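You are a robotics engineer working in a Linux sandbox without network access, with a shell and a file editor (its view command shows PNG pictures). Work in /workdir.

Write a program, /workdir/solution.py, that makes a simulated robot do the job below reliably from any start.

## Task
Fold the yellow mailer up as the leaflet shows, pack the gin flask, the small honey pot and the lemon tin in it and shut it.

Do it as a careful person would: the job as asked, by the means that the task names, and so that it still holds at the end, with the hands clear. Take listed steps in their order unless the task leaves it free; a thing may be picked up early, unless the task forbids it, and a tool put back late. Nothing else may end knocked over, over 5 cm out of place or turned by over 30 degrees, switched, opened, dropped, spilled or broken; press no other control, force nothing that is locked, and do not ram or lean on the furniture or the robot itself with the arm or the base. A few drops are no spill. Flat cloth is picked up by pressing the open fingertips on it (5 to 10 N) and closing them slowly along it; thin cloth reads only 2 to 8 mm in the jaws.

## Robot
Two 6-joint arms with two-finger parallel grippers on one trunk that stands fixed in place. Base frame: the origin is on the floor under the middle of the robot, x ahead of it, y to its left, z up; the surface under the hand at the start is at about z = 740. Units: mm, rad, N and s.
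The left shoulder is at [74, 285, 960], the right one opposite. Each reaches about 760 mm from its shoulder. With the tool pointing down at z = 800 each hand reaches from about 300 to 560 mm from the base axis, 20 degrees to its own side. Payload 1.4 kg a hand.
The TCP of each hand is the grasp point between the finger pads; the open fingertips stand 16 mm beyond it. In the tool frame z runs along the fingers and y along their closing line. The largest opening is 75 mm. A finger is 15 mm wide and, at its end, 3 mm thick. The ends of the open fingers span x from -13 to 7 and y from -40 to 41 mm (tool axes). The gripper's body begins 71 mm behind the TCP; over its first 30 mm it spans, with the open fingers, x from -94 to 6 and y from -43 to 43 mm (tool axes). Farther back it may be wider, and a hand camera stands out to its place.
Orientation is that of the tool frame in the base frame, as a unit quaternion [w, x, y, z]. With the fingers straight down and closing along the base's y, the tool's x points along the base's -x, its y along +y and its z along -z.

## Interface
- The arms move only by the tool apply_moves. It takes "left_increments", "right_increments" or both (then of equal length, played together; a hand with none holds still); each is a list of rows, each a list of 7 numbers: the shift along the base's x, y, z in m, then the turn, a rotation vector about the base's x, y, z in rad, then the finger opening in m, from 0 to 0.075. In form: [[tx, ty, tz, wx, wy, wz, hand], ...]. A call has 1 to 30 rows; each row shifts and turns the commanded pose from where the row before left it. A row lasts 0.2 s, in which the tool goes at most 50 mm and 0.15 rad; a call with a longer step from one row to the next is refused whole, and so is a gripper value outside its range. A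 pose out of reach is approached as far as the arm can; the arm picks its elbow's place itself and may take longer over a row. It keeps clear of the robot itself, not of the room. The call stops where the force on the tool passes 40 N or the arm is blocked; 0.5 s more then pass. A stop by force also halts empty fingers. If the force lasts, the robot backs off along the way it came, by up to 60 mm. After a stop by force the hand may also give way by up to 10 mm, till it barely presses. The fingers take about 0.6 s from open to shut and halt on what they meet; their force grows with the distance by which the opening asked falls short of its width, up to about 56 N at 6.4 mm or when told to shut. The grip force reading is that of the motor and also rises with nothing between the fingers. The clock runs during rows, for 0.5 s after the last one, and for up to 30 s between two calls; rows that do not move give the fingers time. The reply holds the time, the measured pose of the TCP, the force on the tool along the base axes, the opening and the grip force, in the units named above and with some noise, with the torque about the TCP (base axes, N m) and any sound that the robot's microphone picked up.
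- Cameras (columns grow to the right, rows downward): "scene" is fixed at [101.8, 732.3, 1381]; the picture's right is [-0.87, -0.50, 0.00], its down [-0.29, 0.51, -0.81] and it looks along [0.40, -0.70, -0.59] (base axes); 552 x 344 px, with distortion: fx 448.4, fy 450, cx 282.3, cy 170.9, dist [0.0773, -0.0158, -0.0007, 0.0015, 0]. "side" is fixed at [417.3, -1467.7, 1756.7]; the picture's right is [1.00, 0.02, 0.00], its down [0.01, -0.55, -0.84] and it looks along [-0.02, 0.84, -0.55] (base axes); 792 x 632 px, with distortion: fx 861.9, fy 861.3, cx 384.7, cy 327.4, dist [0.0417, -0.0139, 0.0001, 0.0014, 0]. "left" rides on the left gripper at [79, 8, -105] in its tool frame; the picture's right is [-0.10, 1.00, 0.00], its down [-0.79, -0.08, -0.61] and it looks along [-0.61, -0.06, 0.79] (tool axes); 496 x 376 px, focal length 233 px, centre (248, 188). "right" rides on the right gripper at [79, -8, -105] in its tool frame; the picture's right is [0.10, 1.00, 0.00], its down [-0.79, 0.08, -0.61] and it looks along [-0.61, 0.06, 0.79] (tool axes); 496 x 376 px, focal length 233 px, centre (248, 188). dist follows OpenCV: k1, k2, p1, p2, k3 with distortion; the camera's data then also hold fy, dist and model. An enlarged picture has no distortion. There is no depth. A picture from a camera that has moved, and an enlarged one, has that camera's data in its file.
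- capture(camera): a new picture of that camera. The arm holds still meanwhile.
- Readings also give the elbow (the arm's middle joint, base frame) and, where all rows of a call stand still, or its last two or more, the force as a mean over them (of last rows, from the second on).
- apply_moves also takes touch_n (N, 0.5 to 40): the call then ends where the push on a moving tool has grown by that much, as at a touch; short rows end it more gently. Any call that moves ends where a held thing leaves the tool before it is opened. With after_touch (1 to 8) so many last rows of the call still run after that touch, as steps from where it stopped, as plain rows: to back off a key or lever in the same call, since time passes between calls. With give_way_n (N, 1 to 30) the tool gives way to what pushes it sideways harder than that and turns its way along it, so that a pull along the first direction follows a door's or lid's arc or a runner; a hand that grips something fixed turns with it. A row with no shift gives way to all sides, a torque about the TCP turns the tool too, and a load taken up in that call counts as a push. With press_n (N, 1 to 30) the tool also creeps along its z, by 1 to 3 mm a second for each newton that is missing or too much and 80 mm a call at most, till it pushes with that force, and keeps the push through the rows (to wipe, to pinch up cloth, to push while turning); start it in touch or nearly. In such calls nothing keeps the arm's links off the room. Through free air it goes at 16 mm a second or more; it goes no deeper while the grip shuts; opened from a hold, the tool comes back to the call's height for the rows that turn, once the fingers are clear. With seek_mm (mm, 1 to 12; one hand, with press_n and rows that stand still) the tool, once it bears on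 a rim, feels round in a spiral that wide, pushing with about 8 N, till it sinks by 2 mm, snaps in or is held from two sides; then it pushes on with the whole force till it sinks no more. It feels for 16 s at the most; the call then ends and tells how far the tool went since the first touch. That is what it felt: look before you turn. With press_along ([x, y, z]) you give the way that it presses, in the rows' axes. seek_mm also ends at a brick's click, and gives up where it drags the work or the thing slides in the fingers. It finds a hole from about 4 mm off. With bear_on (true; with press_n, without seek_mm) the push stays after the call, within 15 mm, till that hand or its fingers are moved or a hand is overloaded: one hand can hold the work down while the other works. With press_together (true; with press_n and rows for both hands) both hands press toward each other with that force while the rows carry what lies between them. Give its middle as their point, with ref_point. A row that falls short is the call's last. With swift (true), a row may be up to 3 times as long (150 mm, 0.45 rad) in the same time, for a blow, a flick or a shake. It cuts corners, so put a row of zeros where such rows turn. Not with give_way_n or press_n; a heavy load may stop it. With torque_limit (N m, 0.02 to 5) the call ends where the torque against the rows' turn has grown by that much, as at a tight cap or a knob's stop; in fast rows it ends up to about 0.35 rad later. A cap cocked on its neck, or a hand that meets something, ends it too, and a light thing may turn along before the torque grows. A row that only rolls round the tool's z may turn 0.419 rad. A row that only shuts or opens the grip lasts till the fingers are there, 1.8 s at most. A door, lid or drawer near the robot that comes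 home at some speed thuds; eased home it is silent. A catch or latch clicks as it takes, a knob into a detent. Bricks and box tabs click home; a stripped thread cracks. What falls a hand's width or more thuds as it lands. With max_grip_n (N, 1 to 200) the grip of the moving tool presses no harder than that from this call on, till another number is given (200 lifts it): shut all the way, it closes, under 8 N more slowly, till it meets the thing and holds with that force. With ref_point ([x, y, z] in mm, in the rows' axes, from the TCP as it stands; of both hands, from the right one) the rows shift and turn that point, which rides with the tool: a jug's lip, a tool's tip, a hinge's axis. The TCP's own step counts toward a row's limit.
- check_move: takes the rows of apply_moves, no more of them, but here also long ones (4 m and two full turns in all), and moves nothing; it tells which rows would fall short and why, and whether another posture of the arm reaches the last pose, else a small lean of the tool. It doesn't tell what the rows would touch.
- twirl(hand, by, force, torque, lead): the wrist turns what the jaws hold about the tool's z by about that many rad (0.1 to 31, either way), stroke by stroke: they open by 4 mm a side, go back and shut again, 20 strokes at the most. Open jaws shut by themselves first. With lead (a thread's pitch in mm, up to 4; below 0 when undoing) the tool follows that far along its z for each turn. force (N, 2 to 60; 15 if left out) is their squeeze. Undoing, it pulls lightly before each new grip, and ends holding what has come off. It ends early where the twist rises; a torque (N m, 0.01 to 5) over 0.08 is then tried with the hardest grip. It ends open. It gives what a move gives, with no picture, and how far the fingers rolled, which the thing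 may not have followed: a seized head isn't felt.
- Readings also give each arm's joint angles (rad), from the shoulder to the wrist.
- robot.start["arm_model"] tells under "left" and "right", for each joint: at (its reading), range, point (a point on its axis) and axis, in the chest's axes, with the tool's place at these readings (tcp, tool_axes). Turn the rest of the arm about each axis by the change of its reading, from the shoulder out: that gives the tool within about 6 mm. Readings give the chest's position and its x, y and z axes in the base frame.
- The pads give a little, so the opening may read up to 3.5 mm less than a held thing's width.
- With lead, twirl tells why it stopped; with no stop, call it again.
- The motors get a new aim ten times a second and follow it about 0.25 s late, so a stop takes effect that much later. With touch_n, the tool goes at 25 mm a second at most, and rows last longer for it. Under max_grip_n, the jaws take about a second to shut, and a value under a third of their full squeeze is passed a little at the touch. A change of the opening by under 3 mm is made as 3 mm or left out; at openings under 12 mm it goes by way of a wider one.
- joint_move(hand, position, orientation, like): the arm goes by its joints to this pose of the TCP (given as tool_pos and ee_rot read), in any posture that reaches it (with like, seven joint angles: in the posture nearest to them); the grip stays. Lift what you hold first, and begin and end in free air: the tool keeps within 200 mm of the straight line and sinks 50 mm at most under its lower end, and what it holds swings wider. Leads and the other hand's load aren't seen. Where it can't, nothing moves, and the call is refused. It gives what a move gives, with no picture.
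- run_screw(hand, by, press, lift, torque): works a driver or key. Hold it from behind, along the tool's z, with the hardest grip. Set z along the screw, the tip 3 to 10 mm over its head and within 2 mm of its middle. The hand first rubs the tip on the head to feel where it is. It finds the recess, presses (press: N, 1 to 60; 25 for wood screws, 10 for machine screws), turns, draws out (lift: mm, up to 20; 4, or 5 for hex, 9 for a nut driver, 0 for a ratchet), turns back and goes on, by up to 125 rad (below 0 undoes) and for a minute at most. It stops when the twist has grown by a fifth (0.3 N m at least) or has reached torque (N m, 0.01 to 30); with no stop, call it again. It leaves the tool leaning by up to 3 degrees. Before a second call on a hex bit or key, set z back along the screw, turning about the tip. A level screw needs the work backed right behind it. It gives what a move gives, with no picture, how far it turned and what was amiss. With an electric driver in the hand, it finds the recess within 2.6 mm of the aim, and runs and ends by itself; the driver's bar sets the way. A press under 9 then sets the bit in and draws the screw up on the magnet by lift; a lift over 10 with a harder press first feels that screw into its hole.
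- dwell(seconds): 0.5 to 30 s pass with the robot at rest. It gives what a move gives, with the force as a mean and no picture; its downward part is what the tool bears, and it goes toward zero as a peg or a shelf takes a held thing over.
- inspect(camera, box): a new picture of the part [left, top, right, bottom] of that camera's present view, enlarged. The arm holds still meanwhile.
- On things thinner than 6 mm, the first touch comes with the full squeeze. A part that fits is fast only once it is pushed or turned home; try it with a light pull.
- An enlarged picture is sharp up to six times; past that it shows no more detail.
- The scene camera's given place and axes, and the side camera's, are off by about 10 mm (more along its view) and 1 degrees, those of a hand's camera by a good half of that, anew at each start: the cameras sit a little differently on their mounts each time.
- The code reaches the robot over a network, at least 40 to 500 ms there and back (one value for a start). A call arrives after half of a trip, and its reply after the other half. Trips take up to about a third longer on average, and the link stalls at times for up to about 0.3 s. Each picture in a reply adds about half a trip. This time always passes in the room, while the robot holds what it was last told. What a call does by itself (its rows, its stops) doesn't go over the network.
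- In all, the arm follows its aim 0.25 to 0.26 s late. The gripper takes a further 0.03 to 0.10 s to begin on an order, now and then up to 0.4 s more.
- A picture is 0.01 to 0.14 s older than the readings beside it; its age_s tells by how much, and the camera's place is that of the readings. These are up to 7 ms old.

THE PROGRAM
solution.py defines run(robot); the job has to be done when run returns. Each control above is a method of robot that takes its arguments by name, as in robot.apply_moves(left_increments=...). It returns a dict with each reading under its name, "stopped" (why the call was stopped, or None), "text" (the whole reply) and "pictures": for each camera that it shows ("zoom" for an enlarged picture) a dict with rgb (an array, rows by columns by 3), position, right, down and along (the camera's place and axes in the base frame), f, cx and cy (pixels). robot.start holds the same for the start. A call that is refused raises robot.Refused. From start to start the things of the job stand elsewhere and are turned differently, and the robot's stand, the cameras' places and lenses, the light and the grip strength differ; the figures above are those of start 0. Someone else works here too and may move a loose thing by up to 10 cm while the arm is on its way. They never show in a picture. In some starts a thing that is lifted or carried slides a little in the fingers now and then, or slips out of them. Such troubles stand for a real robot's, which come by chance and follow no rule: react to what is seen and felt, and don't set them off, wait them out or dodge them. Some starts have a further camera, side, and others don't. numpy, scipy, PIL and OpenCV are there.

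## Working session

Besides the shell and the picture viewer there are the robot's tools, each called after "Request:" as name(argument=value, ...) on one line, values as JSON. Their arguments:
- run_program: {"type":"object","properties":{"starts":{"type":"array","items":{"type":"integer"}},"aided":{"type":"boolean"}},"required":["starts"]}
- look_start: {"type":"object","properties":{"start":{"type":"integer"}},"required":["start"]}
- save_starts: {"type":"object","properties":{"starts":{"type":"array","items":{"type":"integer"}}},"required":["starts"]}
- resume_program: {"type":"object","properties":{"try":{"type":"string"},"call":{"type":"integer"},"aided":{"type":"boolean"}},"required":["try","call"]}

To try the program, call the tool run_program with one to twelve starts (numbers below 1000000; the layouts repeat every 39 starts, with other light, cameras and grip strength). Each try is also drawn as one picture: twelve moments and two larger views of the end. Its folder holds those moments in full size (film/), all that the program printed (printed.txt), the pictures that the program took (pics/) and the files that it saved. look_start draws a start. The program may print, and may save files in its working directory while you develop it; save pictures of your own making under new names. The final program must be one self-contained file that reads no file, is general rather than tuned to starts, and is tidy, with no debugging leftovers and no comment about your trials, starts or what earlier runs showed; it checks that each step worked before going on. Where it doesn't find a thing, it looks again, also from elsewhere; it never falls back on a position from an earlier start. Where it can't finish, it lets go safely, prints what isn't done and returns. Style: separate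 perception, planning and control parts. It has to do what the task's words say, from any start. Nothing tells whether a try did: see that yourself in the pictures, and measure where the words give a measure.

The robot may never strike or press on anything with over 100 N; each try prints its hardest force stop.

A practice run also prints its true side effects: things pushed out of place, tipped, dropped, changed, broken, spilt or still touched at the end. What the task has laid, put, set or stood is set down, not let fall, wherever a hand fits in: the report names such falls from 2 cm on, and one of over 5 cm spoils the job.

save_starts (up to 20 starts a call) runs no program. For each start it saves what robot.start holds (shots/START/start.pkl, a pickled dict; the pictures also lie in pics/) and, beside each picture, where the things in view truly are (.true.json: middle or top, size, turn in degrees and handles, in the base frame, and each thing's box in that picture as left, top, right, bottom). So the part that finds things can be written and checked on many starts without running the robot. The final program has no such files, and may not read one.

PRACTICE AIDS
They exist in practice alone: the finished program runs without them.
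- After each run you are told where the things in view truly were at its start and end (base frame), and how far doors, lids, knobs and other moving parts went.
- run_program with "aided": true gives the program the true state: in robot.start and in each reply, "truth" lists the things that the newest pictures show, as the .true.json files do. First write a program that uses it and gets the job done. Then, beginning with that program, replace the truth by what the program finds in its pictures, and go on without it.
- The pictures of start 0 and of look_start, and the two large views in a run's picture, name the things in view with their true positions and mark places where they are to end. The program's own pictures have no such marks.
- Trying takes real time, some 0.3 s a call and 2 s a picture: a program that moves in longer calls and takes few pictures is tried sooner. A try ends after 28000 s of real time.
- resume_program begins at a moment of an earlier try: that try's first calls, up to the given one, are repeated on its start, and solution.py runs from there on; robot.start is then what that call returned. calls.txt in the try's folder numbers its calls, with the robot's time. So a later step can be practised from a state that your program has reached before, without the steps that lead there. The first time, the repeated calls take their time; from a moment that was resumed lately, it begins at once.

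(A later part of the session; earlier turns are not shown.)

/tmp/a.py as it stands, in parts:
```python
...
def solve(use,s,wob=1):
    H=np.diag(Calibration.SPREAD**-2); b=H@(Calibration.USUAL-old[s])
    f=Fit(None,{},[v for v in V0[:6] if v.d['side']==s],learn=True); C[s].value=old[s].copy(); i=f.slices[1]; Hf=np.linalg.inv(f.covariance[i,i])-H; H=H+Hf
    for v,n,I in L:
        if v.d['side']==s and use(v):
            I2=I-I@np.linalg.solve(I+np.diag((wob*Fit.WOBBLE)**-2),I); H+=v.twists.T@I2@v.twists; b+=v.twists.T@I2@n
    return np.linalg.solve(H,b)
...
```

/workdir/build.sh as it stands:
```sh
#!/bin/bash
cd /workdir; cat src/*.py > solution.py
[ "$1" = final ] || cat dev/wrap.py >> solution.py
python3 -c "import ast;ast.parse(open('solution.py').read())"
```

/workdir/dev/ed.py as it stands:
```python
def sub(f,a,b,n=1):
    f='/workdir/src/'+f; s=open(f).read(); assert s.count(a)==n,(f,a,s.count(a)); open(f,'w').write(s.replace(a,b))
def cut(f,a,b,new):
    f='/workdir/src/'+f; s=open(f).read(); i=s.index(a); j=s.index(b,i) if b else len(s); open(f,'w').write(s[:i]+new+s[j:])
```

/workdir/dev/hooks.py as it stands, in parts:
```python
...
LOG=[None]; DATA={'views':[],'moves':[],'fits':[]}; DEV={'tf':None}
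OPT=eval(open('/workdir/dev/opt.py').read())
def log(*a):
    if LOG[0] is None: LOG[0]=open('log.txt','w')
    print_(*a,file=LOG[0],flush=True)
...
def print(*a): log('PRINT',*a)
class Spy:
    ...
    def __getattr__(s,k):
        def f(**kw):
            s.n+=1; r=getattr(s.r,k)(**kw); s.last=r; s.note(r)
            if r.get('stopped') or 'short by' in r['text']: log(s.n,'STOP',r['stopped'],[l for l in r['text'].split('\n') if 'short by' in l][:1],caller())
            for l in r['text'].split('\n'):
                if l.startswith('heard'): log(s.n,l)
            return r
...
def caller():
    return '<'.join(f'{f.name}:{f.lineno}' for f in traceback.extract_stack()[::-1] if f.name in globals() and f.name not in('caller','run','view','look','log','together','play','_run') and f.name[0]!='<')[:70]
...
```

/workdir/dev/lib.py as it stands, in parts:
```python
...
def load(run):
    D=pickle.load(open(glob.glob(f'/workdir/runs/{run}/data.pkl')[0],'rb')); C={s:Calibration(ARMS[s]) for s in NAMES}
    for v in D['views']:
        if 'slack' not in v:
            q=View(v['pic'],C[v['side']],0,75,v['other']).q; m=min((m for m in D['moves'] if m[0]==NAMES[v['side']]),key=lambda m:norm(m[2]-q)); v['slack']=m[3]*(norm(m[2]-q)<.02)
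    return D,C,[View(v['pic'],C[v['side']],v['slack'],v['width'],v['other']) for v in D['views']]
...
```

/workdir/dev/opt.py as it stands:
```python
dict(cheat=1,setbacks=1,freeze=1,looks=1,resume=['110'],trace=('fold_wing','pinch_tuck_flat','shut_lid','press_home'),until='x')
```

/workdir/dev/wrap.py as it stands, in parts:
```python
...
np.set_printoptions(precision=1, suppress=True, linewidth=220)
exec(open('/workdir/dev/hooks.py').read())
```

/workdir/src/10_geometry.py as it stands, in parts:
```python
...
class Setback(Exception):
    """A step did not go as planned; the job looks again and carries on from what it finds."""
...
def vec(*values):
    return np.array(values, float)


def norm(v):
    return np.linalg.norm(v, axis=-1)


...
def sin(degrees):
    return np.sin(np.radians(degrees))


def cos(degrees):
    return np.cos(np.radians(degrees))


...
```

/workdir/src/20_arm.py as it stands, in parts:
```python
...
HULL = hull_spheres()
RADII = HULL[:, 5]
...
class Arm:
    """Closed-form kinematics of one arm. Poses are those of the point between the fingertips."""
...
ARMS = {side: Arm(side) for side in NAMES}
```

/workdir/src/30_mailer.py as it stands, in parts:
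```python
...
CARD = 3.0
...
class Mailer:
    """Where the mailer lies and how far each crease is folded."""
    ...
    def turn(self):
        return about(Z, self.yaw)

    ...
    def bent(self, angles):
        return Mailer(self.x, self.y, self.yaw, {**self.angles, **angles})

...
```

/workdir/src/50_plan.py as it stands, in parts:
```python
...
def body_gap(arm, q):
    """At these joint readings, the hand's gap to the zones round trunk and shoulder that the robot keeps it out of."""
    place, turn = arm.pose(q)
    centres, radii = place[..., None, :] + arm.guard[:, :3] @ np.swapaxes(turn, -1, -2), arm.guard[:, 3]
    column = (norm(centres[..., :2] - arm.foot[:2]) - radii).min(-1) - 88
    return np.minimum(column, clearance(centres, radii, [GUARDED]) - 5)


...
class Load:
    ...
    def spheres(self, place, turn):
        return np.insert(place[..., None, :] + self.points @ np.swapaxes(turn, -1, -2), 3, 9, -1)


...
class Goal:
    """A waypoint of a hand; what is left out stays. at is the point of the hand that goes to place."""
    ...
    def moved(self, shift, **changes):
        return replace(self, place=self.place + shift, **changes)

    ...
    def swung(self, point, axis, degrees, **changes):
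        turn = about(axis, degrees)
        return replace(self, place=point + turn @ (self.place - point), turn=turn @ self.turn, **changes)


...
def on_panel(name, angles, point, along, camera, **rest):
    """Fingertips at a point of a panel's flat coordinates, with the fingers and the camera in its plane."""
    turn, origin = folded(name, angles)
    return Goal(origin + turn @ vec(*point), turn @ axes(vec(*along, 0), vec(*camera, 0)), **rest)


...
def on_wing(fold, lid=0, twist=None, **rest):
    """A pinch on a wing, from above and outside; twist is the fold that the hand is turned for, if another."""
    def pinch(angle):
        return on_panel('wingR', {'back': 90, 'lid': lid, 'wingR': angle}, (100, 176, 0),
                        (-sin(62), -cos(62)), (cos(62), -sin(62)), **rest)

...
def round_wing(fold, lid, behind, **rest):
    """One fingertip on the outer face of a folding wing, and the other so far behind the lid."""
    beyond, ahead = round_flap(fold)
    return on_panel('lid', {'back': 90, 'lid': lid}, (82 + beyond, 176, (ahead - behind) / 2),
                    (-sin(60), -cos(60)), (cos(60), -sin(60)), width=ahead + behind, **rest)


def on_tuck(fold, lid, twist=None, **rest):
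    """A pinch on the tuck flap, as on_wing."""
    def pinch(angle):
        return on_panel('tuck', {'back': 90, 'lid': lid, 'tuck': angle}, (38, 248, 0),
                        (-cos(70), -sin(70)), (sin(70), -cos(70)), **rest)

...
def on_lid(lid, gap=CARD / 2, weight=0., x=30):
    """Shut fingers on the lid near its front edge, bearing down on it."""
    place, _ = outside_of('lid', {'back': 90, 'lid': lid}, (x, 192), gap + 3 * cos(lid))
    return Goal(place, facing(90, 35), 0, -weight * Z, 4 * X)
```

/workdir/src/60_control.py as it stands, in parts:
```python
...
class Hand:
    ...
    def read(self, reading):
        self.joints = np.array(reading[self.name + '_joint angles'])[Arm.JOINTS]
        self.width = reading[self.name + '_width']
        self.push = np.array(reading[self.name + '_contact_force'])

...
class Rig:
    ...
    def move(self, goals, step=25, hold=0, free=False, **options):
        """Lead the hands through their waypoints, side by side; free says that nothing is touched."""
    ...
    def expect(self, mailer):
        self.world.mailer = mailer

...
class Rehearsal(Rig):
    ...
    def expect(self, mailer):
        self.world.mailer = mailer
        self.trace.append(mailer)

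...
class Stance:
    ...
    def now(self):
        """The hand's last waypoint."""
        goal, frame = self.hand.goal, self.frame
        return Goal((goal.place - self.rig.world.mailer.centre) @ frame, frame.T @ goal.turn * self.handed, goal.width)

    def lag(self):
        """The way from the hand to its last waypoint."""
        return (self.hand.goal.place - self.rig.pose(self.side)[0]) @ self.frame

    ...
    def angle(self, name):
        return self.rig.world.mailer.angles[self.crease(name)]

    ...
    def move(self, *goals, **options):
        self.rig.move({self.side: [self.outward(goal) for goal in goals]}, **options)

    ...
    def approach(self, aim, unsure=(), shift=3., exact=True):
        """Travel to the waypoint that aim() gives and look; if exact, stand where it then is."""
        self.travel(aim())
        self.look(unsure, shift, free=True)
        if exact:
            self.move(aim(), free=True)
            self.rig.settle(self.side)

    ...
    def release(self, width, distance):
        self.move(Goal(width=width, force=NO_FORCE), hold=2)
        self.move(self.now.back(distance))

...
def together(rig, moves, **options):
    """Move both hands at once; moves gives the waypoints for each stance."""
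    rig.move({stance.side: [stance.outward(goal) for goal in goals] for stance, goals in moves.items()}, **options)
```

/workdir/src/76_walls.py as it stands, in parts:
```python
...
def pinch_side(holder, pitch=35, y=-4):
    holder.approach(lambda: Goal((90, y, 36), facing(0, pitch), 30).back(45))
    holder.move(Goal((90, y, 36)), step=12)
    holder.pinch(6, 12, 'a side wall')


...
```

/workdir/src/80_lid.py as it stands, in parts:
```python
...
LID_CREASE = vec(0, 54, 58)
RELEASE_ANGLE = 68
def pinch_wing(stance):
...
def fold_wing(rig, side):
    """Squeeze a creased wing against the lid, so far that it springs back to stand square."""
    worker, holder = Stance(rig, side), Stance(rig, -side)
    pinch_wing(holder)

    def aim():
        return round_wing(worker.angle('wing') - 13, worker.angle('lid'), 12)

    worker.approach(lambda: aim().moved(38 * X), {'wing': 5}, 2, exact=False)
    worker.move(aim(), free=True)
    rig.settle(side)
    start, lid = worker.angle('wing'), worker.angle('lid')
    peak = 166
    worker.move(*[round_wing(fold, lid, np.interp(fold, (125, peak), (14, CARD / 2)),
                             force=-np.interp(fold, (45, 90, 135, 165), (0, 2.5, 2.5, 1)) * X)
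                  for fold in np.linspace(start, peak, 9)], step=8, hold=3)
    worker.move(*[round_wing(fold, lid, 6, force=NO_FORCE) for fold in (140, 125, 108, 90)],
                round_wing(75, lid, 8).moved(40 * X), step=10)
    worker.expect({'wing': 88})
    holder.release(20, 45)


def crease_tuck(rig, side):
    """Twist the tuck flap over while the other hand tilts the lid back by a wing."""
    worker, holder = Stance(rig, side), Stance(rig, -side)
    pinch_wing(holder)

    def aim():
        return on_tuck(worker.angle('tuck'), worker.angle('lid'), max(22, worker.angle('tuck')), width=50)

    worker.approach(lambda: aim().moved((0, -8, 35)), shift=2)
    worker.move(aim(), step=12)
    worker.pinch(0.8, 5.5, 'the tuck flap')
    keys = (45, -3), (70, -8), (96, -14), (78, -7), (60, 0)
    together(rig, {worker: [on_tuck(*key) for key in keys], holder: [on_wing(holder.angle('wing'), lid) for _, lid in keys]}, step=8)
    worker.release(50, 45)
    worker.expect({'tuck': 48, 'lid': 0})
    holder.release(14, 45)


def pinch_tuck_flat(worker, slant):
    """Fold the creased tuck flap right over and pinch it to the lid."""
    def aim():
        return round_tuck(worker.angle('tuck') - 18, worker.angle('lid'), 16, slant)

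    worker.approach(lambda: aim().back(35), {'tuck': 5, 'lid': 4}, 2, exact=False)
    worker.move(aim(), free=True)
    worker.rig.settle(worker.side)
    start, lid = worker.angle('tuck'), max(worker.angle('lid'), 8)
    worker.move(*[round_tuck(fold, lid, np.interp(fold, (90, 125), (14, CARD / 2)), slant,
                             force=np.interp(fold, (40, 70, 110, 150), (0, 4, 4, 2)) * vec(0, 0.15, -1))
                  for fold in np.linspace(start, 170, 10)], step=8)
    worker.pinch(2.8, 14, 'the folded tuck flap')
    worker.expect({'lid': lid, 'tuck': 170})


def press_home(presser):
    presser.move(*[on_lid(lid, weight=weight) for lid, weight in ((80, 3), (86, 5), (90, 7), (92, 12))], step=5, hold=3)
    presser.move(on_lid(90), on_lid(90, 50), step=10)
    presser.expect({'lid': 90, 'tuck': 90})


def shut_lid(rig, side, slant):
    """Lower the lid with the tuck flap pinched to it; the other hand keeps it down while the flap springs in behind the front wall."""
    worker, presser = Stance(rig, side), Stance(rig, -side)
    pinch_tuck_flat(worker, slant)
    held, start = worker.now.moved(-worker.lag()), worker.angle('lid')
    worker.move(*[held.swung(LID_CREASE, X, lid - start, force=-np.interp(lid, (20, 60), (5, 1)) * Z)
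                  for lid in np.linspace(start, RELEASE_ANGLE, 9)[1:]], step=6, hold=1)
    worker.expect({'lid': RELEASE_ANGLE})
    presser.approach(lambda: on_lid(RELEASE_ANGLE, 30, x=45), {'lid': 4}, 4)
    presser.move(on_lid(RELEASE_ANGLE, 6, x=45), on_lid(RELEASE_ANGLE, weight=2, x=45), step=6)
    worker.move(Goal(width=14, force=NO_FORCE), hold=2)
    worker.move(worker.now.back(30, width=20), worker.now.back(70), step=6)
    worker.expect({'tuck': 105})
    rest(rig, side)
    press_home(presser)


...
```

Request:
resume_program(try="110_start29", call=621, aided=true)

```text
start 29: the program ran to its end; ended at 1439 s after 27 calls; force stops 0; side effects: kit box lid is still touched; kit box flap is still touched; kit gin does not stay where it was left; picture: runs/112_start29/film.png
truly, at the start (base frame, mm): yellow mailer middle [401.0, -20.0, 741.0], turned -76.0 degrees; gin flask middle [346.0, 313.0, 751.0], turned -55.0 degrees; yellow mailer inside top [405.0, -19.0, 743.0], turned -76.0 degrees; small honey pot middle [472.0, -344.0, 756.0], turned 55.0 degrees; lemon tin middle [394.0, -281.0, 749.0], turned 110.0 degrees; yellow mailer left front ear middle [295.0, 71.0, 741.0], turned to -0.0 degrees (shut 90.0, open 0.0); yellow mailer left outer wall middle [372.0, 99.0, 741.0], turned to -0.0 degrees (shut 90.0, open 0.0); yellow mailer left wall top middle [364.0, 130.0, 741.0], turned to 0.0 degrees (shut 90.0, open 0.0); yellow mailer left inner wall middle [357.0, 161.0, 741.0], turned to 0.0 degrees (shut 90.0, open 0.0); yellow mailer right front ear middle [349.0, -150.0, 741.0], turned to -0.0 degrees (shut 90.0, open 0.0); yellow mailer front wall middle [321.0, -40.0, 741.0], turned to 0.0 degrees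 (shut 90.0, open 0.0); yellow mailer left back ear middle [453.0, 110.0, 741.0], turned to 0.0 degrees (shut 90.0, open 0.0); yellow mailer right inner wall middle [445.0, -201.0, 741.0], turned to 0.0 degrees (shut 90.0, open 0.0); yellow mailer right wall top middle [438.0, -170.0, 741.0], turned to 0.0 degrees (shut 90.0, open 0.0); yellow mailer right outer wall middle [430.0, -139.0, 741.0], turned to -0.0 degrees (shut 90.0, open 0.0); yellow mailer back wall middle [482.0, 0.0, 741.0], turned to -0.0 degrees (shut 90.0, open 0.0)
truly, at the end (base frame, mm): yellow mailer middle [428.0, -7.0, 751.0], turned -108.0 degrees; gin flask middle [454.0, 9.0, 767.0], turned 159.0 degrees; yellow mailer inside top [431.0, -8.0, 753.0], turned -108.0 degrees; small honey pot middle [411.0, 39.0, 764.0], turned 22.0 degrees; lemon tin middle [394.0, -30.0, 757.0], turned 78.0 degrees; yellow mailer tuck flap middle [418.0, -4.0, 876.0], turned to 172.0 degrees (shut 90.0, open 0.0); yellow mailer lid middle [437.0, -10.0, 858.0], turned to 27.5 degrees (shut 90.0, open 0.0); yellow mailer left lid wing middle [449.0, 79.0, 846.0], turned to 70.5 degrees (shut 90.0, open 0.0); yellow mailer left wall top middle [447.0, 82.0, 807.0], turned to 95.9 degrees (shut 90.0, open 0.0); yellow mailer right lid wing middle [393.0, -90.0, 846.0], turned to 70.5 degrees (shut 90.0, open 0.0); yellow mailer left inner wall middle [450.0, 77.0, 779.0], turned to 84.5 degrees (shut 90.0, open 0.0); yellow mailer left outer wall middle [452.0, 83.0, 779.0], turned to 89.5 degrees (shut 90.0, open 0.0); yellow mailer left front ear middle [423.0, 89.0, 773.0], turned to 89.5 degrees (shut 90.0, open 0.0); yellow mailer right wall top middle [390.0, -90.0, 807.0], turned to 95.9 degrees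 (shut 90.0, open 0.0); yellow mailer front wall middle [372.0, 11.0, 770.0], turned to 89.6 degrees (shut 90.0, open 0.0); yellow mailer back wall middle [473.0, -22.0, 788.0], turned to 91.3 degrees (shut 90.0, open 0.0)
truly, parts that move: yellow mailer left front ear turns from 90 (shut) to 0 (open) degrees: -0 at the start, -0 to 89.5 on the way, 89.5 at the end; yellow mailer left outer wall turns from 90 (shut) to 0 (open) degrees: -0 at the start, -0 to 89.6 on the way, 89.5 at the end; yellow mailer left wall top turns from 90 (shut) to 0 (open) degrees: 0 at the start, 0 to 95.9 on the way, 95.9 at the end; yellow mailer left inner wall turns from 90 (shut) to 0 (open) degrees: 0 at the start, 0 to 99.7 on the way, 84.5 at the end; yellow mailer right front ear turns from 90 (shut) to 0 (open) degrees: -0 at the start, -0 to 89.5 on the way, 89.5 at the end; yellow mailer front wall turns from 90 (shut) to 0 (open) degrees: 0 at the start, 0 to 89.6 on the way, 89.6 at the end; yellow mailer left back ear turns from 90 (shut) to 0 (open) degrees: 0 at the start, 0 to 0 on the way, 0 at the end; yellow mailer right inner wall turns from 90 (shut) to 0 (open) degrees: 0 at the start, 0 to 100.9 on the way, 84.5 at the end
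```

```bash
cd /workdir && cat runs/112_start29/log.txt | cut -c1-140
```

```text
RESUME /workdir/runs/110_start29/s621.pkl 0.0036
621 DO slide_by_side s=1 e=1 p=44 p=[ 412.  -10. -107.] 0.1s
  625 v0 look pinch_side r q0.74/276 d[ 2.2 -0.7 -0.2] tip[-0.5  0.2  0.2] err[ 1.2 -2.3  0.2] 
  630 v1 look drag r q0.84/160 d[-4.9 -4.7  1.1] tip[0. 0. 0.] err[ 0.9 -1.7  0.1] 
  632 v2 look drag r q0.67/142 d[-8.7 -2.2  3.6] tip[0. 0. 0.] err[-7.3 -4.9  4.3] 
 639 v4 STOCK q0.89 [ 413.  -10. -107.] err[ 0.5 -1.9  0.4] wL=90/76 | lid=1 tuck=44 wR=76 wL=76 flask[-24.  23.  12.]y-2 pot[-39. -27.  18.
639 DO shut_lid s=1 s=32 0.1s
  641 v5 look pinch_tuck r q0.97/198 d[-1.3  0.7  0.6] tip[ 0.8 -0.3 -0.7] err[-0.8 -1.1  1. ] 
  . 644 pinch_tu r -4,40,151 lag -1,-2,-15 w12.6  front=90 back=91 lid=4 tuck=146 feR=90 beR=90 oR=90 tR=80 iR=100 wR=76 feL=90 beL=90 oL=90
  . 645 pinch_tu r -4,40,151 lag -1,-2,-15 w4.5  lid=6 tuck=172
  . 646 shut_lid r -10,-22,151 lag 6,-11,-59 w10.2 box -5,3,-1 lid=28 tR=96 iR=85 tL=96
  648 v6 look shut_lid l q0.34/203 d[-0.9 -3.3  0.8] tip[0. 0. 0.] err[ 5.2 -3.4  1.5] lid=68/28 tR=80/96 iR=100/84 wR=76/71 tL=80/96 iL=100
PRINT Setback while trying to shut the lid: the mailer is not as expected.
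   at ['shut_lid:2354', 'approach:1749', 'look:1738', 'look:60'] front=90 back=91 lid=28 tuck=172 feR=90 beR=90 oR=90 tR=96 iR=84 wR=71 feL=
END calls 648 cpu 1 clock None
```

```bash
cd /workdir
python3 - <<'E'
exec(open('/workdir/dev/ed.py').read())
cut('80_lid.py',"    peak = 166\n","    worker.move(*[round_wing(fold, lid, 6","""    worker.move(*[round_wing(fold, lid, np.interp(fold, (125, 165), (14, CARD / 2)),
                             force=-np.interp(fold, (45, 90, 135, 165), (0, 2.5, 2.5, 1)) * X)
                  for fold in np.linspace(start, 165, 9)], step=8)
    worker.pinch(2.8, 14, 'the folded wing')
""")
sub('80_lid.py',"for fold in (140, 125, 108, 90)],\n                round_wing(75, lid, 8).moved(40 * X), step=10)\n    worker.expect({'wing': 88})","for fold in (160, 140, 120, 100)],\n                round_wing(80, lid, 8).moved(40 * X), step=10)\n    worker.expect({'wing': 97})")
sub('80_lid.py',"(0, 4, 4, 2)) * vec(0, 0.15, -1)","(0, 4, 6, 8)) * vec(0, 0.12, -1)")
cut('80_lid.py',"    held, start = worker.now.moved","    presser.approach(lambda: on_lid(RELEASE","""    lower_lid(worker)
""")
sub('80_lid.py',"def press_home(",'''def lower_lid(worker):
    """Swing the pinched lid down in stages. If a wing catches on a side wall, raise it again."""
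    held, start = worker.now.moved(-worker.lag()), worker.angle('lid')

    def swing(begin, end):
        worker.move(*[held.swung(LID_CREASE, X, lid - start, force=-np.interp(lid, (20, 60), (5, 1)) * Z)
                      for lid in np.linspace(begin, end, 4)[1:]], step=6, hold=1)

    stages = [start] + [lid for lid in (34, 46, 57) if lid > start + 5] + [RELEASE_ANGLE]
    for begin, end in zip(stages, stages[1:]):
        swing(begin, end)
        if worker.lag()[2] < -12:
            swing(end, 0)
            worker.release(45, 50)
            worker.rig.expect(worker.rig.world.mailer.bent({'lid': 3, 'tuck': 97, 'wingR': 76, 'wingL': 76}))
            raise Setback('a wing caught on a side wall')
    worker.expect({'lid': RELEASE_ANGLE})


def press_home(''')
open('dev/opt.py','w').write("dict(cheat=1,setbacks=1,freeze=1,looks=1,resume=['110'],trace=('fold_wing','pinch_tuck_flat','shut_lid','lower_lid','press_home'),until='x')")
E
./build.sh; python3 dev/sim.py v 12 | tail -6 | cut -c1-170
```

```text
   twist_wings  0.1s
   fold_wing s=1 0.1s
   fold_wing s=-1 0.1s
   crease_tuck s=1 0.1s
   slide_by_side s=1 e=1 p=44 p=[ 412.  -10. -107.] 0.1s
   shut_lid s=1 s=32 0.1s
```

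Request:
resume_program(try="110_start29", call=520, aided=true)

```text
start 29: the program ran to its end; ended at 1182 s after 12 calls; force stops 0; side effects: kit box left dust is still touched; picture: runs/113_start29/film.png
truly, at the start (base frame, mm): yellow mailer middle [401.0, -20.0, 741.0], turned -76.0 degrees; gin flask middle [346.0, 313.0, 751.0], turned -55.0 degrees; yellow mailer inside top [405.0, -19.0, 743.0], turned -76.0 degrees; small honey pot middle [472.0, -344.0, 756.0], turned 55.0 degrees; lemon tin middle [394.0, -281.0, 749.0], turned 110.0 degrees; yellow mailer left front ear middle [295.0, 71.0, 741.0], turned to -0.0 degrees (shut 90.0, open 0.0); yellow mailer left outer wall middle [372.0, 99.0, 741.0], turned to -0.0 degrees (shut 90.0, open 0.0); yellow mailer left wall top middle [364.0, 130.0, 741.0], turned to 0.0 degrees (shut 90.0, open 0.0); yellow mailer left inner wall middle [357.0, 161.0, 741.0], turned to 0.0 degrees (shut 90.0, open 0.0); yellow mailer right front ear middle [349.0, -150.0, 741.0], turned to -0.0 degrees (shut 90.0, open 0.0); yellow mailer front wall middle [321.0, -40.0, 741.0], turned to 0.0 degrees (shut 90.0, open 0.0); yellow mailer left back ear middle [453.0, 110.0, 741.0], turned to 0.0 degrees (shut 90.0, open 0.0); yellow mailer right inner wall middle [445.0, -201.0, 741.0], turned to 0.0 degrees (shut 90.0, open 0.0); yellow mailer right wall top middle [438.0, -170.0, 741.0], turned to 0.0 degrees (shut 90.0, open 0.0); yellow mailer right outer wall middle [430.0, -139.0, 741.0], turned to -0.0 degrees (shut 90.0, open 0.0); yellow mailer back wall middle [482.0, 0.0, 741.0], turned to -0.0 degrees (shut 90.0, open 0.0)
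truly, at the end (base frame, mm): yellow mailer middle [393.0, 14.0, 741.0], turned -105.0 degrees; gin flask middle [421.0, 30.0, 754.0], turned 163.0 degrees; yellow mailer inside top [397.0, 13.0, 743.0], turned -105.0 degrees; small honey pot middle [377.0, 56.0, 759.0], turned 27.0 degrees; lemon tin middle [363.0, -12.0, 752.0], turned 82.0 degrees; yellow mailer left lid wing middle [452.0, 95.0, 853.0], turned to 55.6 degrees (shut 90.0, open 0.0); yellow mailer right lid wing middle [406.0, -91.0, 853.0], turned to 40.3 degrees (shut 90.0, open 0.0); yellow mailer lid middle [445.0, 0.0, 852.0], turned to -0.4 degrees (shut 90.0, open 0.0); yellow mailer left wall top middle [416.0, 101.0, 800.0], turned to 79.5 degrees (shut 90.0, open 0.0); yellow mailer tuck flap middle [445.0, 0.0, 930.0], turned to -0.0 degrees (shut 90.0, open 0.0); yellow mailer left inner wall middle [415.0, 97.0, 772.0], turned to 99.6 degrees (shut 90.0, open 0.0); yellow mailer left outer wall middle [417.0, 104.0, 771.0], turned to 89.6 degrees (shut 90.0, open 0.0); yellow mailer right wall top middle [369.0, -73.0, 800.0], turned to 79.1 degrees (shut 90.0, open 0.0); yellow mailer right back ear middle [398.0, -81.0, 769.0], turned to 89.5 degrees (shut 90.0, open 0.0); yellow mailer back wall middle [445.0, 0.0, 771.0], turned to 90.3 degrees (shut 90.0, open 0.0); yellow mailer right inner wall middle [370.0, -70.0, 772.0], turned to 100.1 degrees (shut 90.0, open 0.0)
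truly, parts that move: yellow mailer left front ear turns from 90 (shut) to 0 (open) degrees: -0 at the start, -0 to -0 on the way, -0 at the end; yellow mailer left outer wall turns from 90 (shut) to 0 (open) degrees: -0 at the start, -0 to 89.6 on the way, 89.6 at the end; yellow mailer left wall top turns from 90 (shut) to 0 (open) degrees: 0 at the start, 0 to 79.5 on the way, 79.5 at the end; yellow mailer left inner wall turns from 90 (shut) to 0 (open) degrees: 0 at the start, 0 to 99.7 on the way, 99.6 at the end; yellow mailer right front ear turns from 90 (shut) to 0 (open) degrees: -0 at the start, -0 to -0 on the way, -0 at the end; yellow mailer front wall turns from 90 (shut) to 0 (open) degrees: 0 at the start, 0 to 89.4 on the way, 89.4 at the end; yellow mailer left back ear turns from 90 (shut) to 0 (open) degrees: 0 at the start, 0 to 0 on the way, 0 at the end; yellow mailer right inner wall turns from 90 (shut) to 0 (open) degrees: 0 at the start, 0 to 100.1 on the way, 100.1 at the end
```

```bash
cd /workdir && cat runs/113_start29/log.txt | cut -c1-130
```

```text
RESUME /workdir/runs/110_start29/s520.pkl 0.0020
520 DO fold_wing s=1 0.1s
  522 v0 look pinch_wing l q0.91/231 d[ 1.3  0.8 -0.5] tip[-0.3 -0.3  0.1] err[ 1.2 -1.2 -0.1] 
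  527 v1 look fold_wing r q0.88/388 d[0.5 1.  0.7] tip[-0.2 -0.1 -0.2] err[ 1.7 -1.1  0.6] 
  . 531 fold_win r 51,47,123 lag 3,1,-1 w14.2 box -17,-15,-14 front=89 back=90 feR=90 beR=90 oR=90 tR=79 iR=100 wR=40 feL=90 beL=9
  . 532 fold_win r 50,48,125 lag 4,-0,-3 w0.0 
PRINT Setback while trying to fold a wing in: the fingers missed the folded wing.
   at ['fold_wing:2299', 'pinch:1757', 'require:1609'] front=89 back=90 feR=90 beR=90 oR=90 tR=79 iR=100 wR=40 feL=90 beL=90 oL=90
END calls 532 cpu 0 clock 1182.2
```

```bash
cd /workdir
python3 - <<'E'
exec(open('/workdir/dev/ed.py').read())
sub('80_lid.py',"""    pinch_wing(holder)

    def aim():
        return round_wing(""","""    pinch_side(holder, 44, -12)
    holder.move(Goal(force=-5 * Z))

    def aim():
        return round_wing(""")
sub('80_lid.py',"""    worker.expect({'wing': 97})
    holder.release(20, 45)""","""    worker.expect({'wing': 97})
    holder.release(30, 45)""")
sub('80_lid.py',"so far that it springs back to stand square","so far that it springs back to stand just past square")
E
./build.sh; python3 dev/sim.py v 12 | tail -6 | cut -c1-170
```

```text
   twist_wings  0.1s
   fold_wing s=1 0.1s
   fold_wing s=-1 0.1s
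   crease_tuck s=1 0.1s
   slide_by_side s=1 e=1 p=44 p=[ 412.  -10. -107.] 0.1s
   shut_lid s=1 s=32 0.1s
```

Request:
resume_program(try="110_start29", call=520, aided=true)

```text
start 29: the program ran to its end; ended at 1418 s after 123 calls; force stops 0; side effects: kit box lid is still touched; picture: runs/114_start29/film.png
truly, at the start (base frame, mm): yellow mailer middle [401.0, -20.0, 741.0], turned -76.0 degrees; gin flask middle [346.0, 313.0, 751.0], turned -55.0 degrees; yellow mailer inside top [405.0, -19.0, 743.0], turned -76.0 degrees; small honey pot middle [472.0, -344.0, 756.0], turned 55.0 degrees; lemon tin middle [394.0, -281.0, 749.0], turned 110.0 degrees; yellow mailer left front ear middle [295.0, 71.0, 741.0], turned to -0.0 degrees (shut 90.0, open 0.0); yellow mailer left outer wall middle [372.0, 99.0, 741.0], turned to -0.0 degrees (shut 90.0, open 0.0); yellow mailer left wall top middle [364.0, 130.0, 741.0], turned to 0.0 degrees (shut 90.0, open 0.0); yellow mailer left inner wall middle [357.0, 161.0, 741.0], turned to 0.0 degrees (shut 90.0, open 0.0); yellow mailer right front ear middle [349.0, -150.0, 741.0], turned to -0.0 degrees (shut 90.0, open 0.0); yellow mailer front wall middle [321.0, -40.0, 741.0], turned to 0.0 degrees (shut 90.0, open 0.0); yellow mailer left back ear middle [453.0, 110.0, 741.0], turned to 0.0 degrees (shut 90.0, open 0.0); yellow mailer right inner wall middle [445.0, -201.0, 741.0], turned to 0.0 degrees (shut 90.0, open 0.0); yellow mailer right wall top middle [438.0, -170.0, 741.0], turned to 0.0 degrees (shut 90.0, open 0.0); yellow mailer right outer wall middle [430.0, -139.0, 741.0], turned to -0.0 degrees (shut 90.0, open 0.0); yellow mailer back wall middle [482.0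, 0.0, 741.0], turned to -0.0 degrees (shut 90.0, open 0.0)
truly, at the end (base frame, mm): yellow mailer middle [434.0, -17.0, 741.0], turned -107.0 degrees; gin flask middle [465.0, -3.0, 754.0], turned 163.0 degrees; yellow mailer inside top [438.0, -18.0, 743.0], turned -107.0 degrees; small honey pot middle [417.0, 27.0, 759.0], turned 24.0 degrees; lemon tin middle [409.0, -52.0, 752.0], turned 95.0 degrees; yellow mailer lid middle [455.0, -23.0, 841.0], turned to 38.0 degrees (shut 90.0, open 0.0); yellow mailer tuck flap middle [403.0, -7.0, 893.0], turned to 26.8 degrees (shut 90.0, open 0.0); yellow mailer right lid wing middle [415.0, -95.0, 828.0], turned to 93.1 degrees (shut 90.0, open 0.0); yellow mailer right wall top middle [408.0, -103.0, 800.0], turned to 80.0 degrees (shut 90.0, open 0.0); yellow mailer back wall middle [486.0, -32.0, 771.0], turned to 89.9 degrees (shut 90.0, open 0.0); yellow mailer left lid wing middle [463.0, 61.0, 828.0], turned to 88.6 degrees (shut 90.0, open 0.0); yellow mailer right inner wall middle [409.0, -99.0, 772.0], turned to 99.2 degrees (shut 90.0, open 0.0); yellow mailer right outer wall middle [407.0, -106.0, 771.0], turned to 89.6 degrees (shut 90.0, open 0.0); yellow mailer front wall middle [383.0, -1.0, 770.0], turned to 89.7 degrees (shut 90.0, open 0.0); yellow mailer left wall top middle [461.0, 70.0, 800.0], turned to 80.0 degrees (shut 90.0, open 0.0); yellow mailer left outer wall middle [462.0, 73.0, 771.0], turned to 89.6 degrees (shut 90.0, open 0.0)
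truly, parts that move: yellow mailer left front ear turns from 90 (shut) to 0 (open) degrees: -0 at the start, -0 to 89.5 on the way, 89.5 at the end; yellow mailer left outer wall turns from 90 (shut) to 0 (open) degrees: -0 at the start, -0 to 89.8 on the way, 89.6 at the end; yellow mailer left wall top turns from 90 (shut) to 0 (open) degrees: 0 at the start, 0 to 80 on the way, 80 at the end; yellow mailer left inner wall turns from 90 (shut) to 0 (open) degrees: 0 at the start, 0 to 100.6 on the way, 99.2 at the end; yellow mailer right front ear turns from 90 (shut) to 0 (open) degrees: -0 at the start, -0 to 89.6 on the way, 89.5 at the end; yellow mailer front wall turns from 90 (shut) to 0 (open) degrees: 0 at the start, 0 to 89.7 on the way, 89.7 at the end; yellow mailer left back ear turns from 90 (shut) to 0 (open) degrees: 0 at the start, 0 to 89.5 on the way, 89.5 at the end; yellow mailer right inner wall turns from 90 (shut) to 0 (open) degrees: 0 at the start, 0 to 101.1 on the way, 99.2 at the end
```

```bash
cd /workdir && cat runs/114_start29/log.txt | cut -c1-130
```

```text
RESUME /workdir/runs/110_start29/s520.pkl 0.0020
520 DO fold_wing s=1 0.1s
  523 v0 look pinch_side l q0.81/231 d[-2.9 -1.1  0. ] tip[ 1.1  0.5 -0.4] err[-2.9 -3.1  0.5] 
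  . 529 fold_win l -86,-12,37 lag -4,-0,-1 w8.6 box 3,4,-0 front=90 back=90 feR=90 beR=90 oR=90 tR=79 iR=100 wR=40 feL=90 beL=90 o
  531 v1 look fold_wing r q0.90/411 d[3.3 2.7 0.7] tip[-1.6 -0.5 -0.3] err[ 0.4 -1.4  1.2] 
  . 534 fold_win r 54,46,122 lag 0,2,-0 w14.7 box -0,1,-0 wR=158
  . 535 fold_win r 54,49,123 lag 0,-1,-1 w5.4  wR=172
  . 536 fold_win r 129,42,121 lag 1,-1,1 w41.0  wR=93
  . 537 fold_win l -91,-11,37 lag -2,-2,-1 w29.6 
  . 538 fold_win l -92,-42,68 lag -2,-2,-0 w29.6 
 543 v3 STOCK q0.89 [397.  -1. -91.] err[ 0.1 -2.7 -0. ] wL=47/41 | lid=-1 tuck=-0 wR=93 wL=41 flask[-23.  24.  12.]y-2 pot[-37. -
543 DO fold_wing s=-1 0.1s
  546 v4 look pinch_side r q0.76/293 d[ 0.5 -1.1  0.8] tip[-0.1 -0.   0.1] err[ 0.6 -3.9  0.8] 
  . 551 fold_win r 88,-12,33 lag 2,-0,3 w8.6 box 0,4,-1
  553 v5 look fold_wing l q0.82/372 d[-0.5  2.9 -0.2] tip[ 0.5 -1.  -0.3] err[-0.9 -1.   0.4] 
  . 557 fold_win l -54,48,125 lag -0,2,-3 w14.7 box 1,1,-0 wL=157
  . 558 fold_win l -53,49,125 lag -1,1,-3 w5.4  wL=172
  . 559 fold_win l -130,43,124 lag 0,-0,-2 w41.1  wL=100
  . 560 fold_win r 90,-14,34 lag 1,-0,2 w29.8 
  . 561 fold_win r 90,-45,69 lag 0,-1,-0 w29.8 
 566 v7 STOCK q0.93 [396.  -1. -90.] err[-0.3 -2.7  0.2]  | lid=-1 tuck=-0 wR=93 wL=100 flask[-23.  24.  12.]y-1 pot[-38. -26.  18
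566 DO crease_tuck s=1 0.1s
  569 v8 look pinch_wing l q0.84/141 d[-1.7 -1.4 -1.5] tip[0.5 0.1 0.3] err[-1.9 -4.1 -1.3] 
573 STOP None ['right hand out of reach, approached as far as the arm can: row 21 (row 21: the arm would meet the other arm; short
  575 v9 look crease_tuc r q0.82/168 d[1.1 0.4 0.6] tip[-0.5 -0.2 -0.1] err[-3.8 -2.8  0.6] 
 590 v11 STOCK q0.91 [399.  -3. -91.] err[-1.4 -2.6  0.3]  | lid=2 tuck=22 wR=93 wL=88 flask[-22.  23.  12.]y-3 pot[-38. -26.  18.
590 DO crease_tuck s=1 0.1s
  593 v12 look pinch_wing l q0.61/163 d[ 0.2 -0.8 -0.3] tip[0. 0. 0.] err[-1.2 -3.4  0.1] 
598 STOP None ['right hand out of reach, approached as far as the arm can: row 20 (row 20: the arm would meet the other arm; short
  600 v13 look crease_tuc r q0.78/221 d[-0.5  0.3  0.6] tip[ 0.4 -0.2 -0.4] err[-1.7 -3.1  0.7] 
 617 v15 STOCK q0.92 [402.  -3. -90.] err[-1.7 -2.4  0.1]  | lid=0 tuck=27 wR=93 wL=87 flask[-23.  23.  12.]y-3 pot[-38. -25.  18.
617 DO slide_by_side s=1 e=1 p=44 p=[ 412.  -10. -107.] 0.1s
  621 v16 look pinch_side r q0.80/286 d[ 1.2 -1.1  1.3] tip[-0.3  0.4  0.1] err[-0.5 -3.5  1.3] 
  626 v17 look drag r q0.82/171 d[-6.6 -5.3  0.4] tip[0. 0. 0.] err[ 0.1 -2.  -0.6] 
  628 v18 look drag r q0.79/170 d[ 0.1 -0.3  0. ] tip[0. 0. 0.] err[ 0.5 -3.2 -0.1] 
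 635 v20 STOCK q0.86 [ 412.  -11. -107.] err[ 1.8 -2.8  0.1] wL=97/87 | lid=0 tuck=27 wR=93 wL=87 flask[-22.  23.  12.]y-3 pot[-36
635 DO shut_lid s=1 s=32 0.1s
  637 v21 look pinch_tuck r q0.99/208 d[-2.7  1.5  1.2] tip[ 1.2 -0.3 -0.9] err[-1.  -1.3  1.4] tuck=35/27
  . 642 pinch_tu r 7,21,115 lag -12,18,21 w11.8 box 3,12,-1 lid=45 tuck=27 wL=89
  . 643 pinch_tu r 16,29,109 lag -21,9,27 w0.0  lid=38
PRINT Setback while trying to shut the lid: the fingers missed the folded tuck flap.
   at ['shut_lid:2369', 'pinch_tuck_flat:2337', 'pinch:1757', 'require:1609'] front=90 back=90 lid=38 tuck=27 feR=90 beR=90 oR=90 
END calls 643 cpu 4 clock 1417.9
```

```bash
cd /workdir
grep -h "meet the other" runs/114_start29/calls.txt | cut -c1-300 | head -3; grep "STOP" runs/114_start29/log.txt | cut -c100-300; python3 - <<'E'
exec(open('/workdir/dev/ed.py').read())
sub('80_lid.py',"""    keys = (45, -3), (70, -8), (96, -14), (78, -7), (60, 0)
    together(rig, {worker: [on_tuck(*key) for key in keys], holder: [on_wing(holder.angle('wing'), lid) for _, lid in keys]}, step=8)
""","""    for fold, lid in (45, -3), (70, -8), (96, -14), (78, -7), (60, 0):
        together(rig, {worker: [on_tuck(fold, lid)], holder: [on_wing(holder.angle('wing'), lid)]}, step=8)
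""")
s=open('dev/hooks.py').read()
s=s.replace("""log(s.n,'STOP',r['stopped'],[l for l in r['text'].split('\\n') if 'short by' in l][:1],caller())""","""log(s.n,'STOP',(r['stopped'] or '')[8:75],[l[l.rfind('('):] for l in r['text'].split('\\n') if 'short by' in l][:1],caller()); DATA['moves'].append((r['text'],r['left_joint angles'],r['right_joint angles'],r['left_width'],r['right_width']))""")
open('dev/hooks.py','w').write(s)
open('dev/opt.py','w').write("dict(cheat=1,setbacks=1,freeze=1,looks=1,resume=['114'],trace=('crease_tuck',),until='shut the lid')")
E
./build.sh
```

```text
would meet the other arm; short by 7.0 mm and 0.017 rad)'] crease_tuck:2315
would meet the other arm; short by 5.0 mm and 0.017 rad)'] crease_tuck:2315
```

Request:
resume_program(try="114_start29", call=566, aided=true)

```text
start 29: the program ran to its end; ended at 1373 s after 61 calls; force stops 0; side effects: none; picture: runs/115_start29/film.png
truly, at the start (base frame, mm): yellow mailer middle [401.0, -20.0, 741.0], turned -76.0 degrees; gin flask middle [346.0, 313.0, 751.0], turned -55.0 degrees; yellow mailer inside top [405.0, -19.0, 743.0], turned -76.0 degrees; small honey pot middle [472.0, -344.0, 756.0], turned 55.0 degrees; lemon tin middle [394.0, -281.0, 749.0], turned 110.0 degrees; yellow mailer left front ear middle [295.0, 71.0, 741.0], turned to -0.0 degrees (shut 90.0, open 0.0); yellow mailer left outer wall middle [372.0, 99.0, 741.0], turned to -0.0 degrees (shut 90.0, open 0.0); yellow mailer left wall top middle [364.0, 130.0, 741.0], turned to 0.0 degrees (shut 90.0, open 0.0); yellow mailer left inner wall middle [357.0, 161.0, 741.0], turned to 0.0 degrees (shut 90.0, open 0.0); yellow mailer right front ear middle [349.0, -150.0, 741.0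], turned to -0.0 degrees (shut 90.0, open 0.0); yellow mailer front wall middle [321.0, -40.0, 741.0], turned to 0.0 degrees (shut 90.0, open 0.0); yellow mailer left back ear middle [453.0, 110.0, 741.0], turned to 0.0 degrees (shut 90.0, open 0.0); yellow mailer right inner wall middle [445.0, -201.0, 741.0], turned to 0.0 degrees (shut 90.0, open 0.0); yellow mailer right wall top middle [438.0, -170.0, 741.0], turned to 0.0 degrees (shut 90.0, open 0.0); yellow mailer right outer wall middle [430.0, -139.0, 741.0], turned to -0.0 degrees (shut 90.0, open 0.0); yellow mailer back wall middle [482.0, 0.0, 741.0], turned to -0.0 degrees (shut 90.0, open 0.0)
truly, at the end (base frame, mm): yellow mailer middle [418.0, -4.0, 741.0], turned -89.0 degrees; gin flask middle [441.0, 20.0, 754.0], turned 180.0 degrees; yellow mailer inside top [422.0, -4.0, 743.0], turned -89.0 degrees; small honey pot middle [392.0, 32.0, 759.0], turned 43.0 degrees; lemon tin middle [395.0, -36.0, 752.0], turned 98.0 degrees; yellow mailer left lid wing middle [449.0, 80.0, 853.0], turned to 86.3 degrees (shut 90.0, open 0.0); yellow mailer right lid wing middle [453.0, -84.0, 853.0], turned to 93.1 degrees (shut 90.0, open 0.0); yellow mailer left wall top middle [416.0, 87.0, 800.0], turned to 79.9 degrees (shut 90.0, open 0.0); yellow mailer tuck flap middle [459.0, -3.0, 926.0], turned to 31.1 degrees (shut 90.0, open 0.0); yellow mailer right wall top middle [420.0, -94.0, 800.0], turned to 79.3 degrees (shut 90.0, open 0.0); yellow mailer left outer wall middle [415.0, 90.0, 771.0], turned to 89.6 degrees (shut 90.0, open 0.0); yellow mailer left inner wall middle [416.0, 83.0, 772.0], turned to 99.3 degrees (shut 90.0, open 0.0); yellow mailer right outer wall middle [420.0, -97.0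, 771.0], turned to 89.6 degrees (shut 90.0, open 0.0); yellow mailer right inner wall middle [420.0, -90.0, 772.0], turned to 99.9 degrees (shut 90.0, open 0.0); yellow mailer lid middle [472.0, -2.0, 852.0], turned to 0.6 degrees (shut 90.0, open 0.0); yellow mailer front wall middle [364.0, -5.0, 770.0], turned to 89.6 degrees (shut 90.0, open 0.0)
truly, parts that move: yellow mailer left front ear turns from 90 (shut) to 0 (open) degrees: -0 at the start, -0 to 89.5 on the way, 89.5 at the end; yellow mailer left outer wall turns from 90 (shut) to 0 (open) degrees: -0 at the start, -0 to 89.8 on the way, 89.6 at the end; yellow mailer left wall top turns from 90 (shut) to 0 (open) degrees: 0 at the start, 0 to 79.9 on the way, 79.9 at the end; yellow mailer left inner wall turns from 90 (shut) to 0 (open) degrees: 0 at the start, 0 to 100.6 on the way, 99.3 at the end; yellow mailer right front ear turns from 90 (shut) to 0 (open) degrees: -0 at the start, -0 to -0 on the way, -0 at the end; yellow mailer front wall turns from 90 (shut) to 0 (open) degrees: 0 at the start, 0 to 89.6 on the way, 89.6 at the end; yellow mailer left back ear turns from 90 (shut) to 0 (open) degrees: 0 at the start, 0 to 89.5 on the way, 89.5 at the end; yellow mailer right inner wall turns from 90 (shut) to 0 (open) degrees: 0 at the start, 0 to 101.1 on the way, 99.9 at the end
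```

```bash
cd /workdir && cat runs/115_start29/log.txt | cut -c1-150 | head -24
```

```text
RESUME /workdir/runs/114_start29/s566.pkl 0.0000
566 DO crease_tuck s=1 0.1s
  569 v0 look pinch_wing l q0.82/149 d[-1.7 -1.  -1.7] tip[0.4 0.1 0.2] err[-1.9 -3.7 -1.4] 
573 STOP  ['(row 21: the arm would meet the other arm; short by 7.0 mm and 0.017 rad)'] crease_tuck:2315
  . 574 crease_t r 34,54,229 lag 4,-5,-0 w49.4 l -78,41,126 lag -1,-3,-4 w2.1 box 5,3,-0 front=90 back=90 feR=90 beR=90 oR=90 tR=79 iR=100 wR=93 feL=9
  575 v1 look crease_tuc r q0.84/167 d[ 1.4 -0.1  0.5] tip[-0.6 -0.1 -0.3] err[-3.5 -3.   0.6] 
  . 580 crease_t r 39,57,194 lag -1,-1,-0 w49.4 
  . 581 crease_t r 39,54,192 lag -1,2,2 w2.2 box 5,8,3 tuck=20 wL=85
  . 582 crease_t r 39,41,186 lag -1,-3,0 w2.1 l -80,44,126 lag -3,-4,-3 w2.1 box 3,5,1 lid=-2 tuck=43 wL=88
  . 583 crease_t r 40,51,190 lag -2,-10,-13 w9.9 l -79,50,128 lag -4,-5,-4 w1.9  lid=-4 tuck=45
  . 584 crease_t r 42,62,196 lag -4,-13,-32 w18.2 l -77,59,130 lag -6,-7,-6 w1.9 box 2,7,-1 lid=-10
  . 585 crease_t r 39,47,193 lag -1,-10,-21 w10.6 l -79,51,126 lag -3,-7,-2 w1.9  lid=-3
  . 586 crease_t r 39,33,191 lag -1,-6,-12 w5.1 l -81,43,126 lag -1,-7,-4 w1.9 box 2,10,2 lid=2
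  . 587 crease_t r 36,31,187 lag 2,-4,-9 w50.2  tuck=23
  . 588 crease_t r 50,-8,198 lag 3,-2,2 w50.2 
  . 589 crease_t l -82,41,124 lag -1,-5,-2 w14.1 
  . 590 crease_t l -81,-0,140 lag -2,-3,4 w14.1 
 596 v3 STOCK q0.90 [401.  -2. -90.] err[-0.8 -2.7 -0. ]  | lid=1 tuck=23 wR=93 wL=87 flask[-23.  24.  12.]y-2 pot[-36. -25.  18.] tin[ 32. -24.  10.]
596 DO crease_tuck s=1 0.1s
  599 v4 look pinch_wing l q0.63/157 d[-0.9 -2.2 -0.1] tip[0. 0. 0.] err[-1.7 -4.9 -0. ] 
605 STOP  ['(row 20: the arm would meet the other arm; short by 6.0 mm and 0.017 rad)'] crease_tuck:2315
  . 606 crease_t r 35,33,225 lag 3,-3,1 w49.9 l -82,36,122 lag -1,-1,-0 w1.9 box 2,6,0
  607 v5 look crease_tuc r q0.79/214 d[-0.2  1.7  0.8] tip[ 0.3 -0.7 -0.4] err[-1.9 -4.2  0.7] 
  . 611 crease_t r 38,40,192 lag 0,-1,-1 w49.9 
```

```bash
cd /workdir
cat > dev/c2.py <<'E'
exec(open('/workdir/dev/sim.py').read().split("if __name__")[0])
A=ARMS[1]
def best(pose,sl,x0):
    m=Mailer(*pose); out=None
    for f in range(20,140,5):
        g=on_panel('tuck', {'back': 90, 'lid': 0, 'tuck': f}, (x0, 248, 0),(-cos(sl), -sin(sl)), (sin(sl), -cos(sl)))
        q,room=A.solve(m.centre+m.turn@g.place,m.turn@g.turn)
        if room<0.1 or body_gap(A,q)<10: break
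        out=f
    return '%4d'%out if out else '   .'
for sl in (70,60,50):
  print('slant',sl)
  for yaw in (-90,-107,-120):
    print(yaw,' | '.join(''.join(best((x,y,yaw),sl,30) for x in (370,390,410,430,450)) for y in (-40,-10,20)))
import pickle
D=pickle.load(open('/workdir/runs/115_start29/data.pkl','rb'))
for t,l,r,wl,wr in D['moves']:
    ql,qr=np.array(l)[Arm.JOINTS],np.array(r)[Arm.JOINTS]
    for w in ((wl,wr),(75,75)):
        a,b=ARMS[1].spheres(qr,w[1]),ARMS[-1].spheres(ql,w[0]); d=norm(a[:,None]-b)-RADII[:,None]-RADII; i,j=np.unravel_index(d.argmin(),d.shape); print(d.min().round(1),HULL[i],HULL[j])
E
python3 dev/c2.py
```

```text
slant 70
-90   80  80  80  80  80 |   80  80  80  80  85 |   80  85  85  85  85
-107   85  85  85  85  85 |   85  85  85  85  85 |   85  85  85  85  90
-120   85  85  85  85  85 |   85  85  85  90  90 |   80  85  90  90  90
slant 60
-90   75  75  80  80  80 |   80  80  80  80  80 |   80  80  80  80  85
-107   80  80  80  80  80 |   80  80  80  85  85 |   85  85  85  85  85
-120   85  85  85  85  85 |   85  85  85  85  85 |   85  85  85  85  90
slant 50
-90   75  75  75  75  80 |   75  75  75  80  80 |   75  80  80  80  80
-107   75  75  75  80  80 |   80  80  80  80  80 |   80  80  80  80  85
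-120   80  80  80  80  80 |   80  80  80  85  85 |   85  85  85  85  85
21.7 [  0.   0. -84.  30. -88.  15.] [  1.   0.  70.   0. -76.  34.]
12.9 [  0.   1. -85.   6. -71.  12.] [  1.   0.  70.   0. -76.  34.]
14.3 [  0.   1. -85.   6. -71.  12.] [  1.   0.  70.   0. -76.  34.]
6.3 [  0.   1. -85.   6. -71.  12.] [  1.   0.  70.   0. -76.  34.]
```

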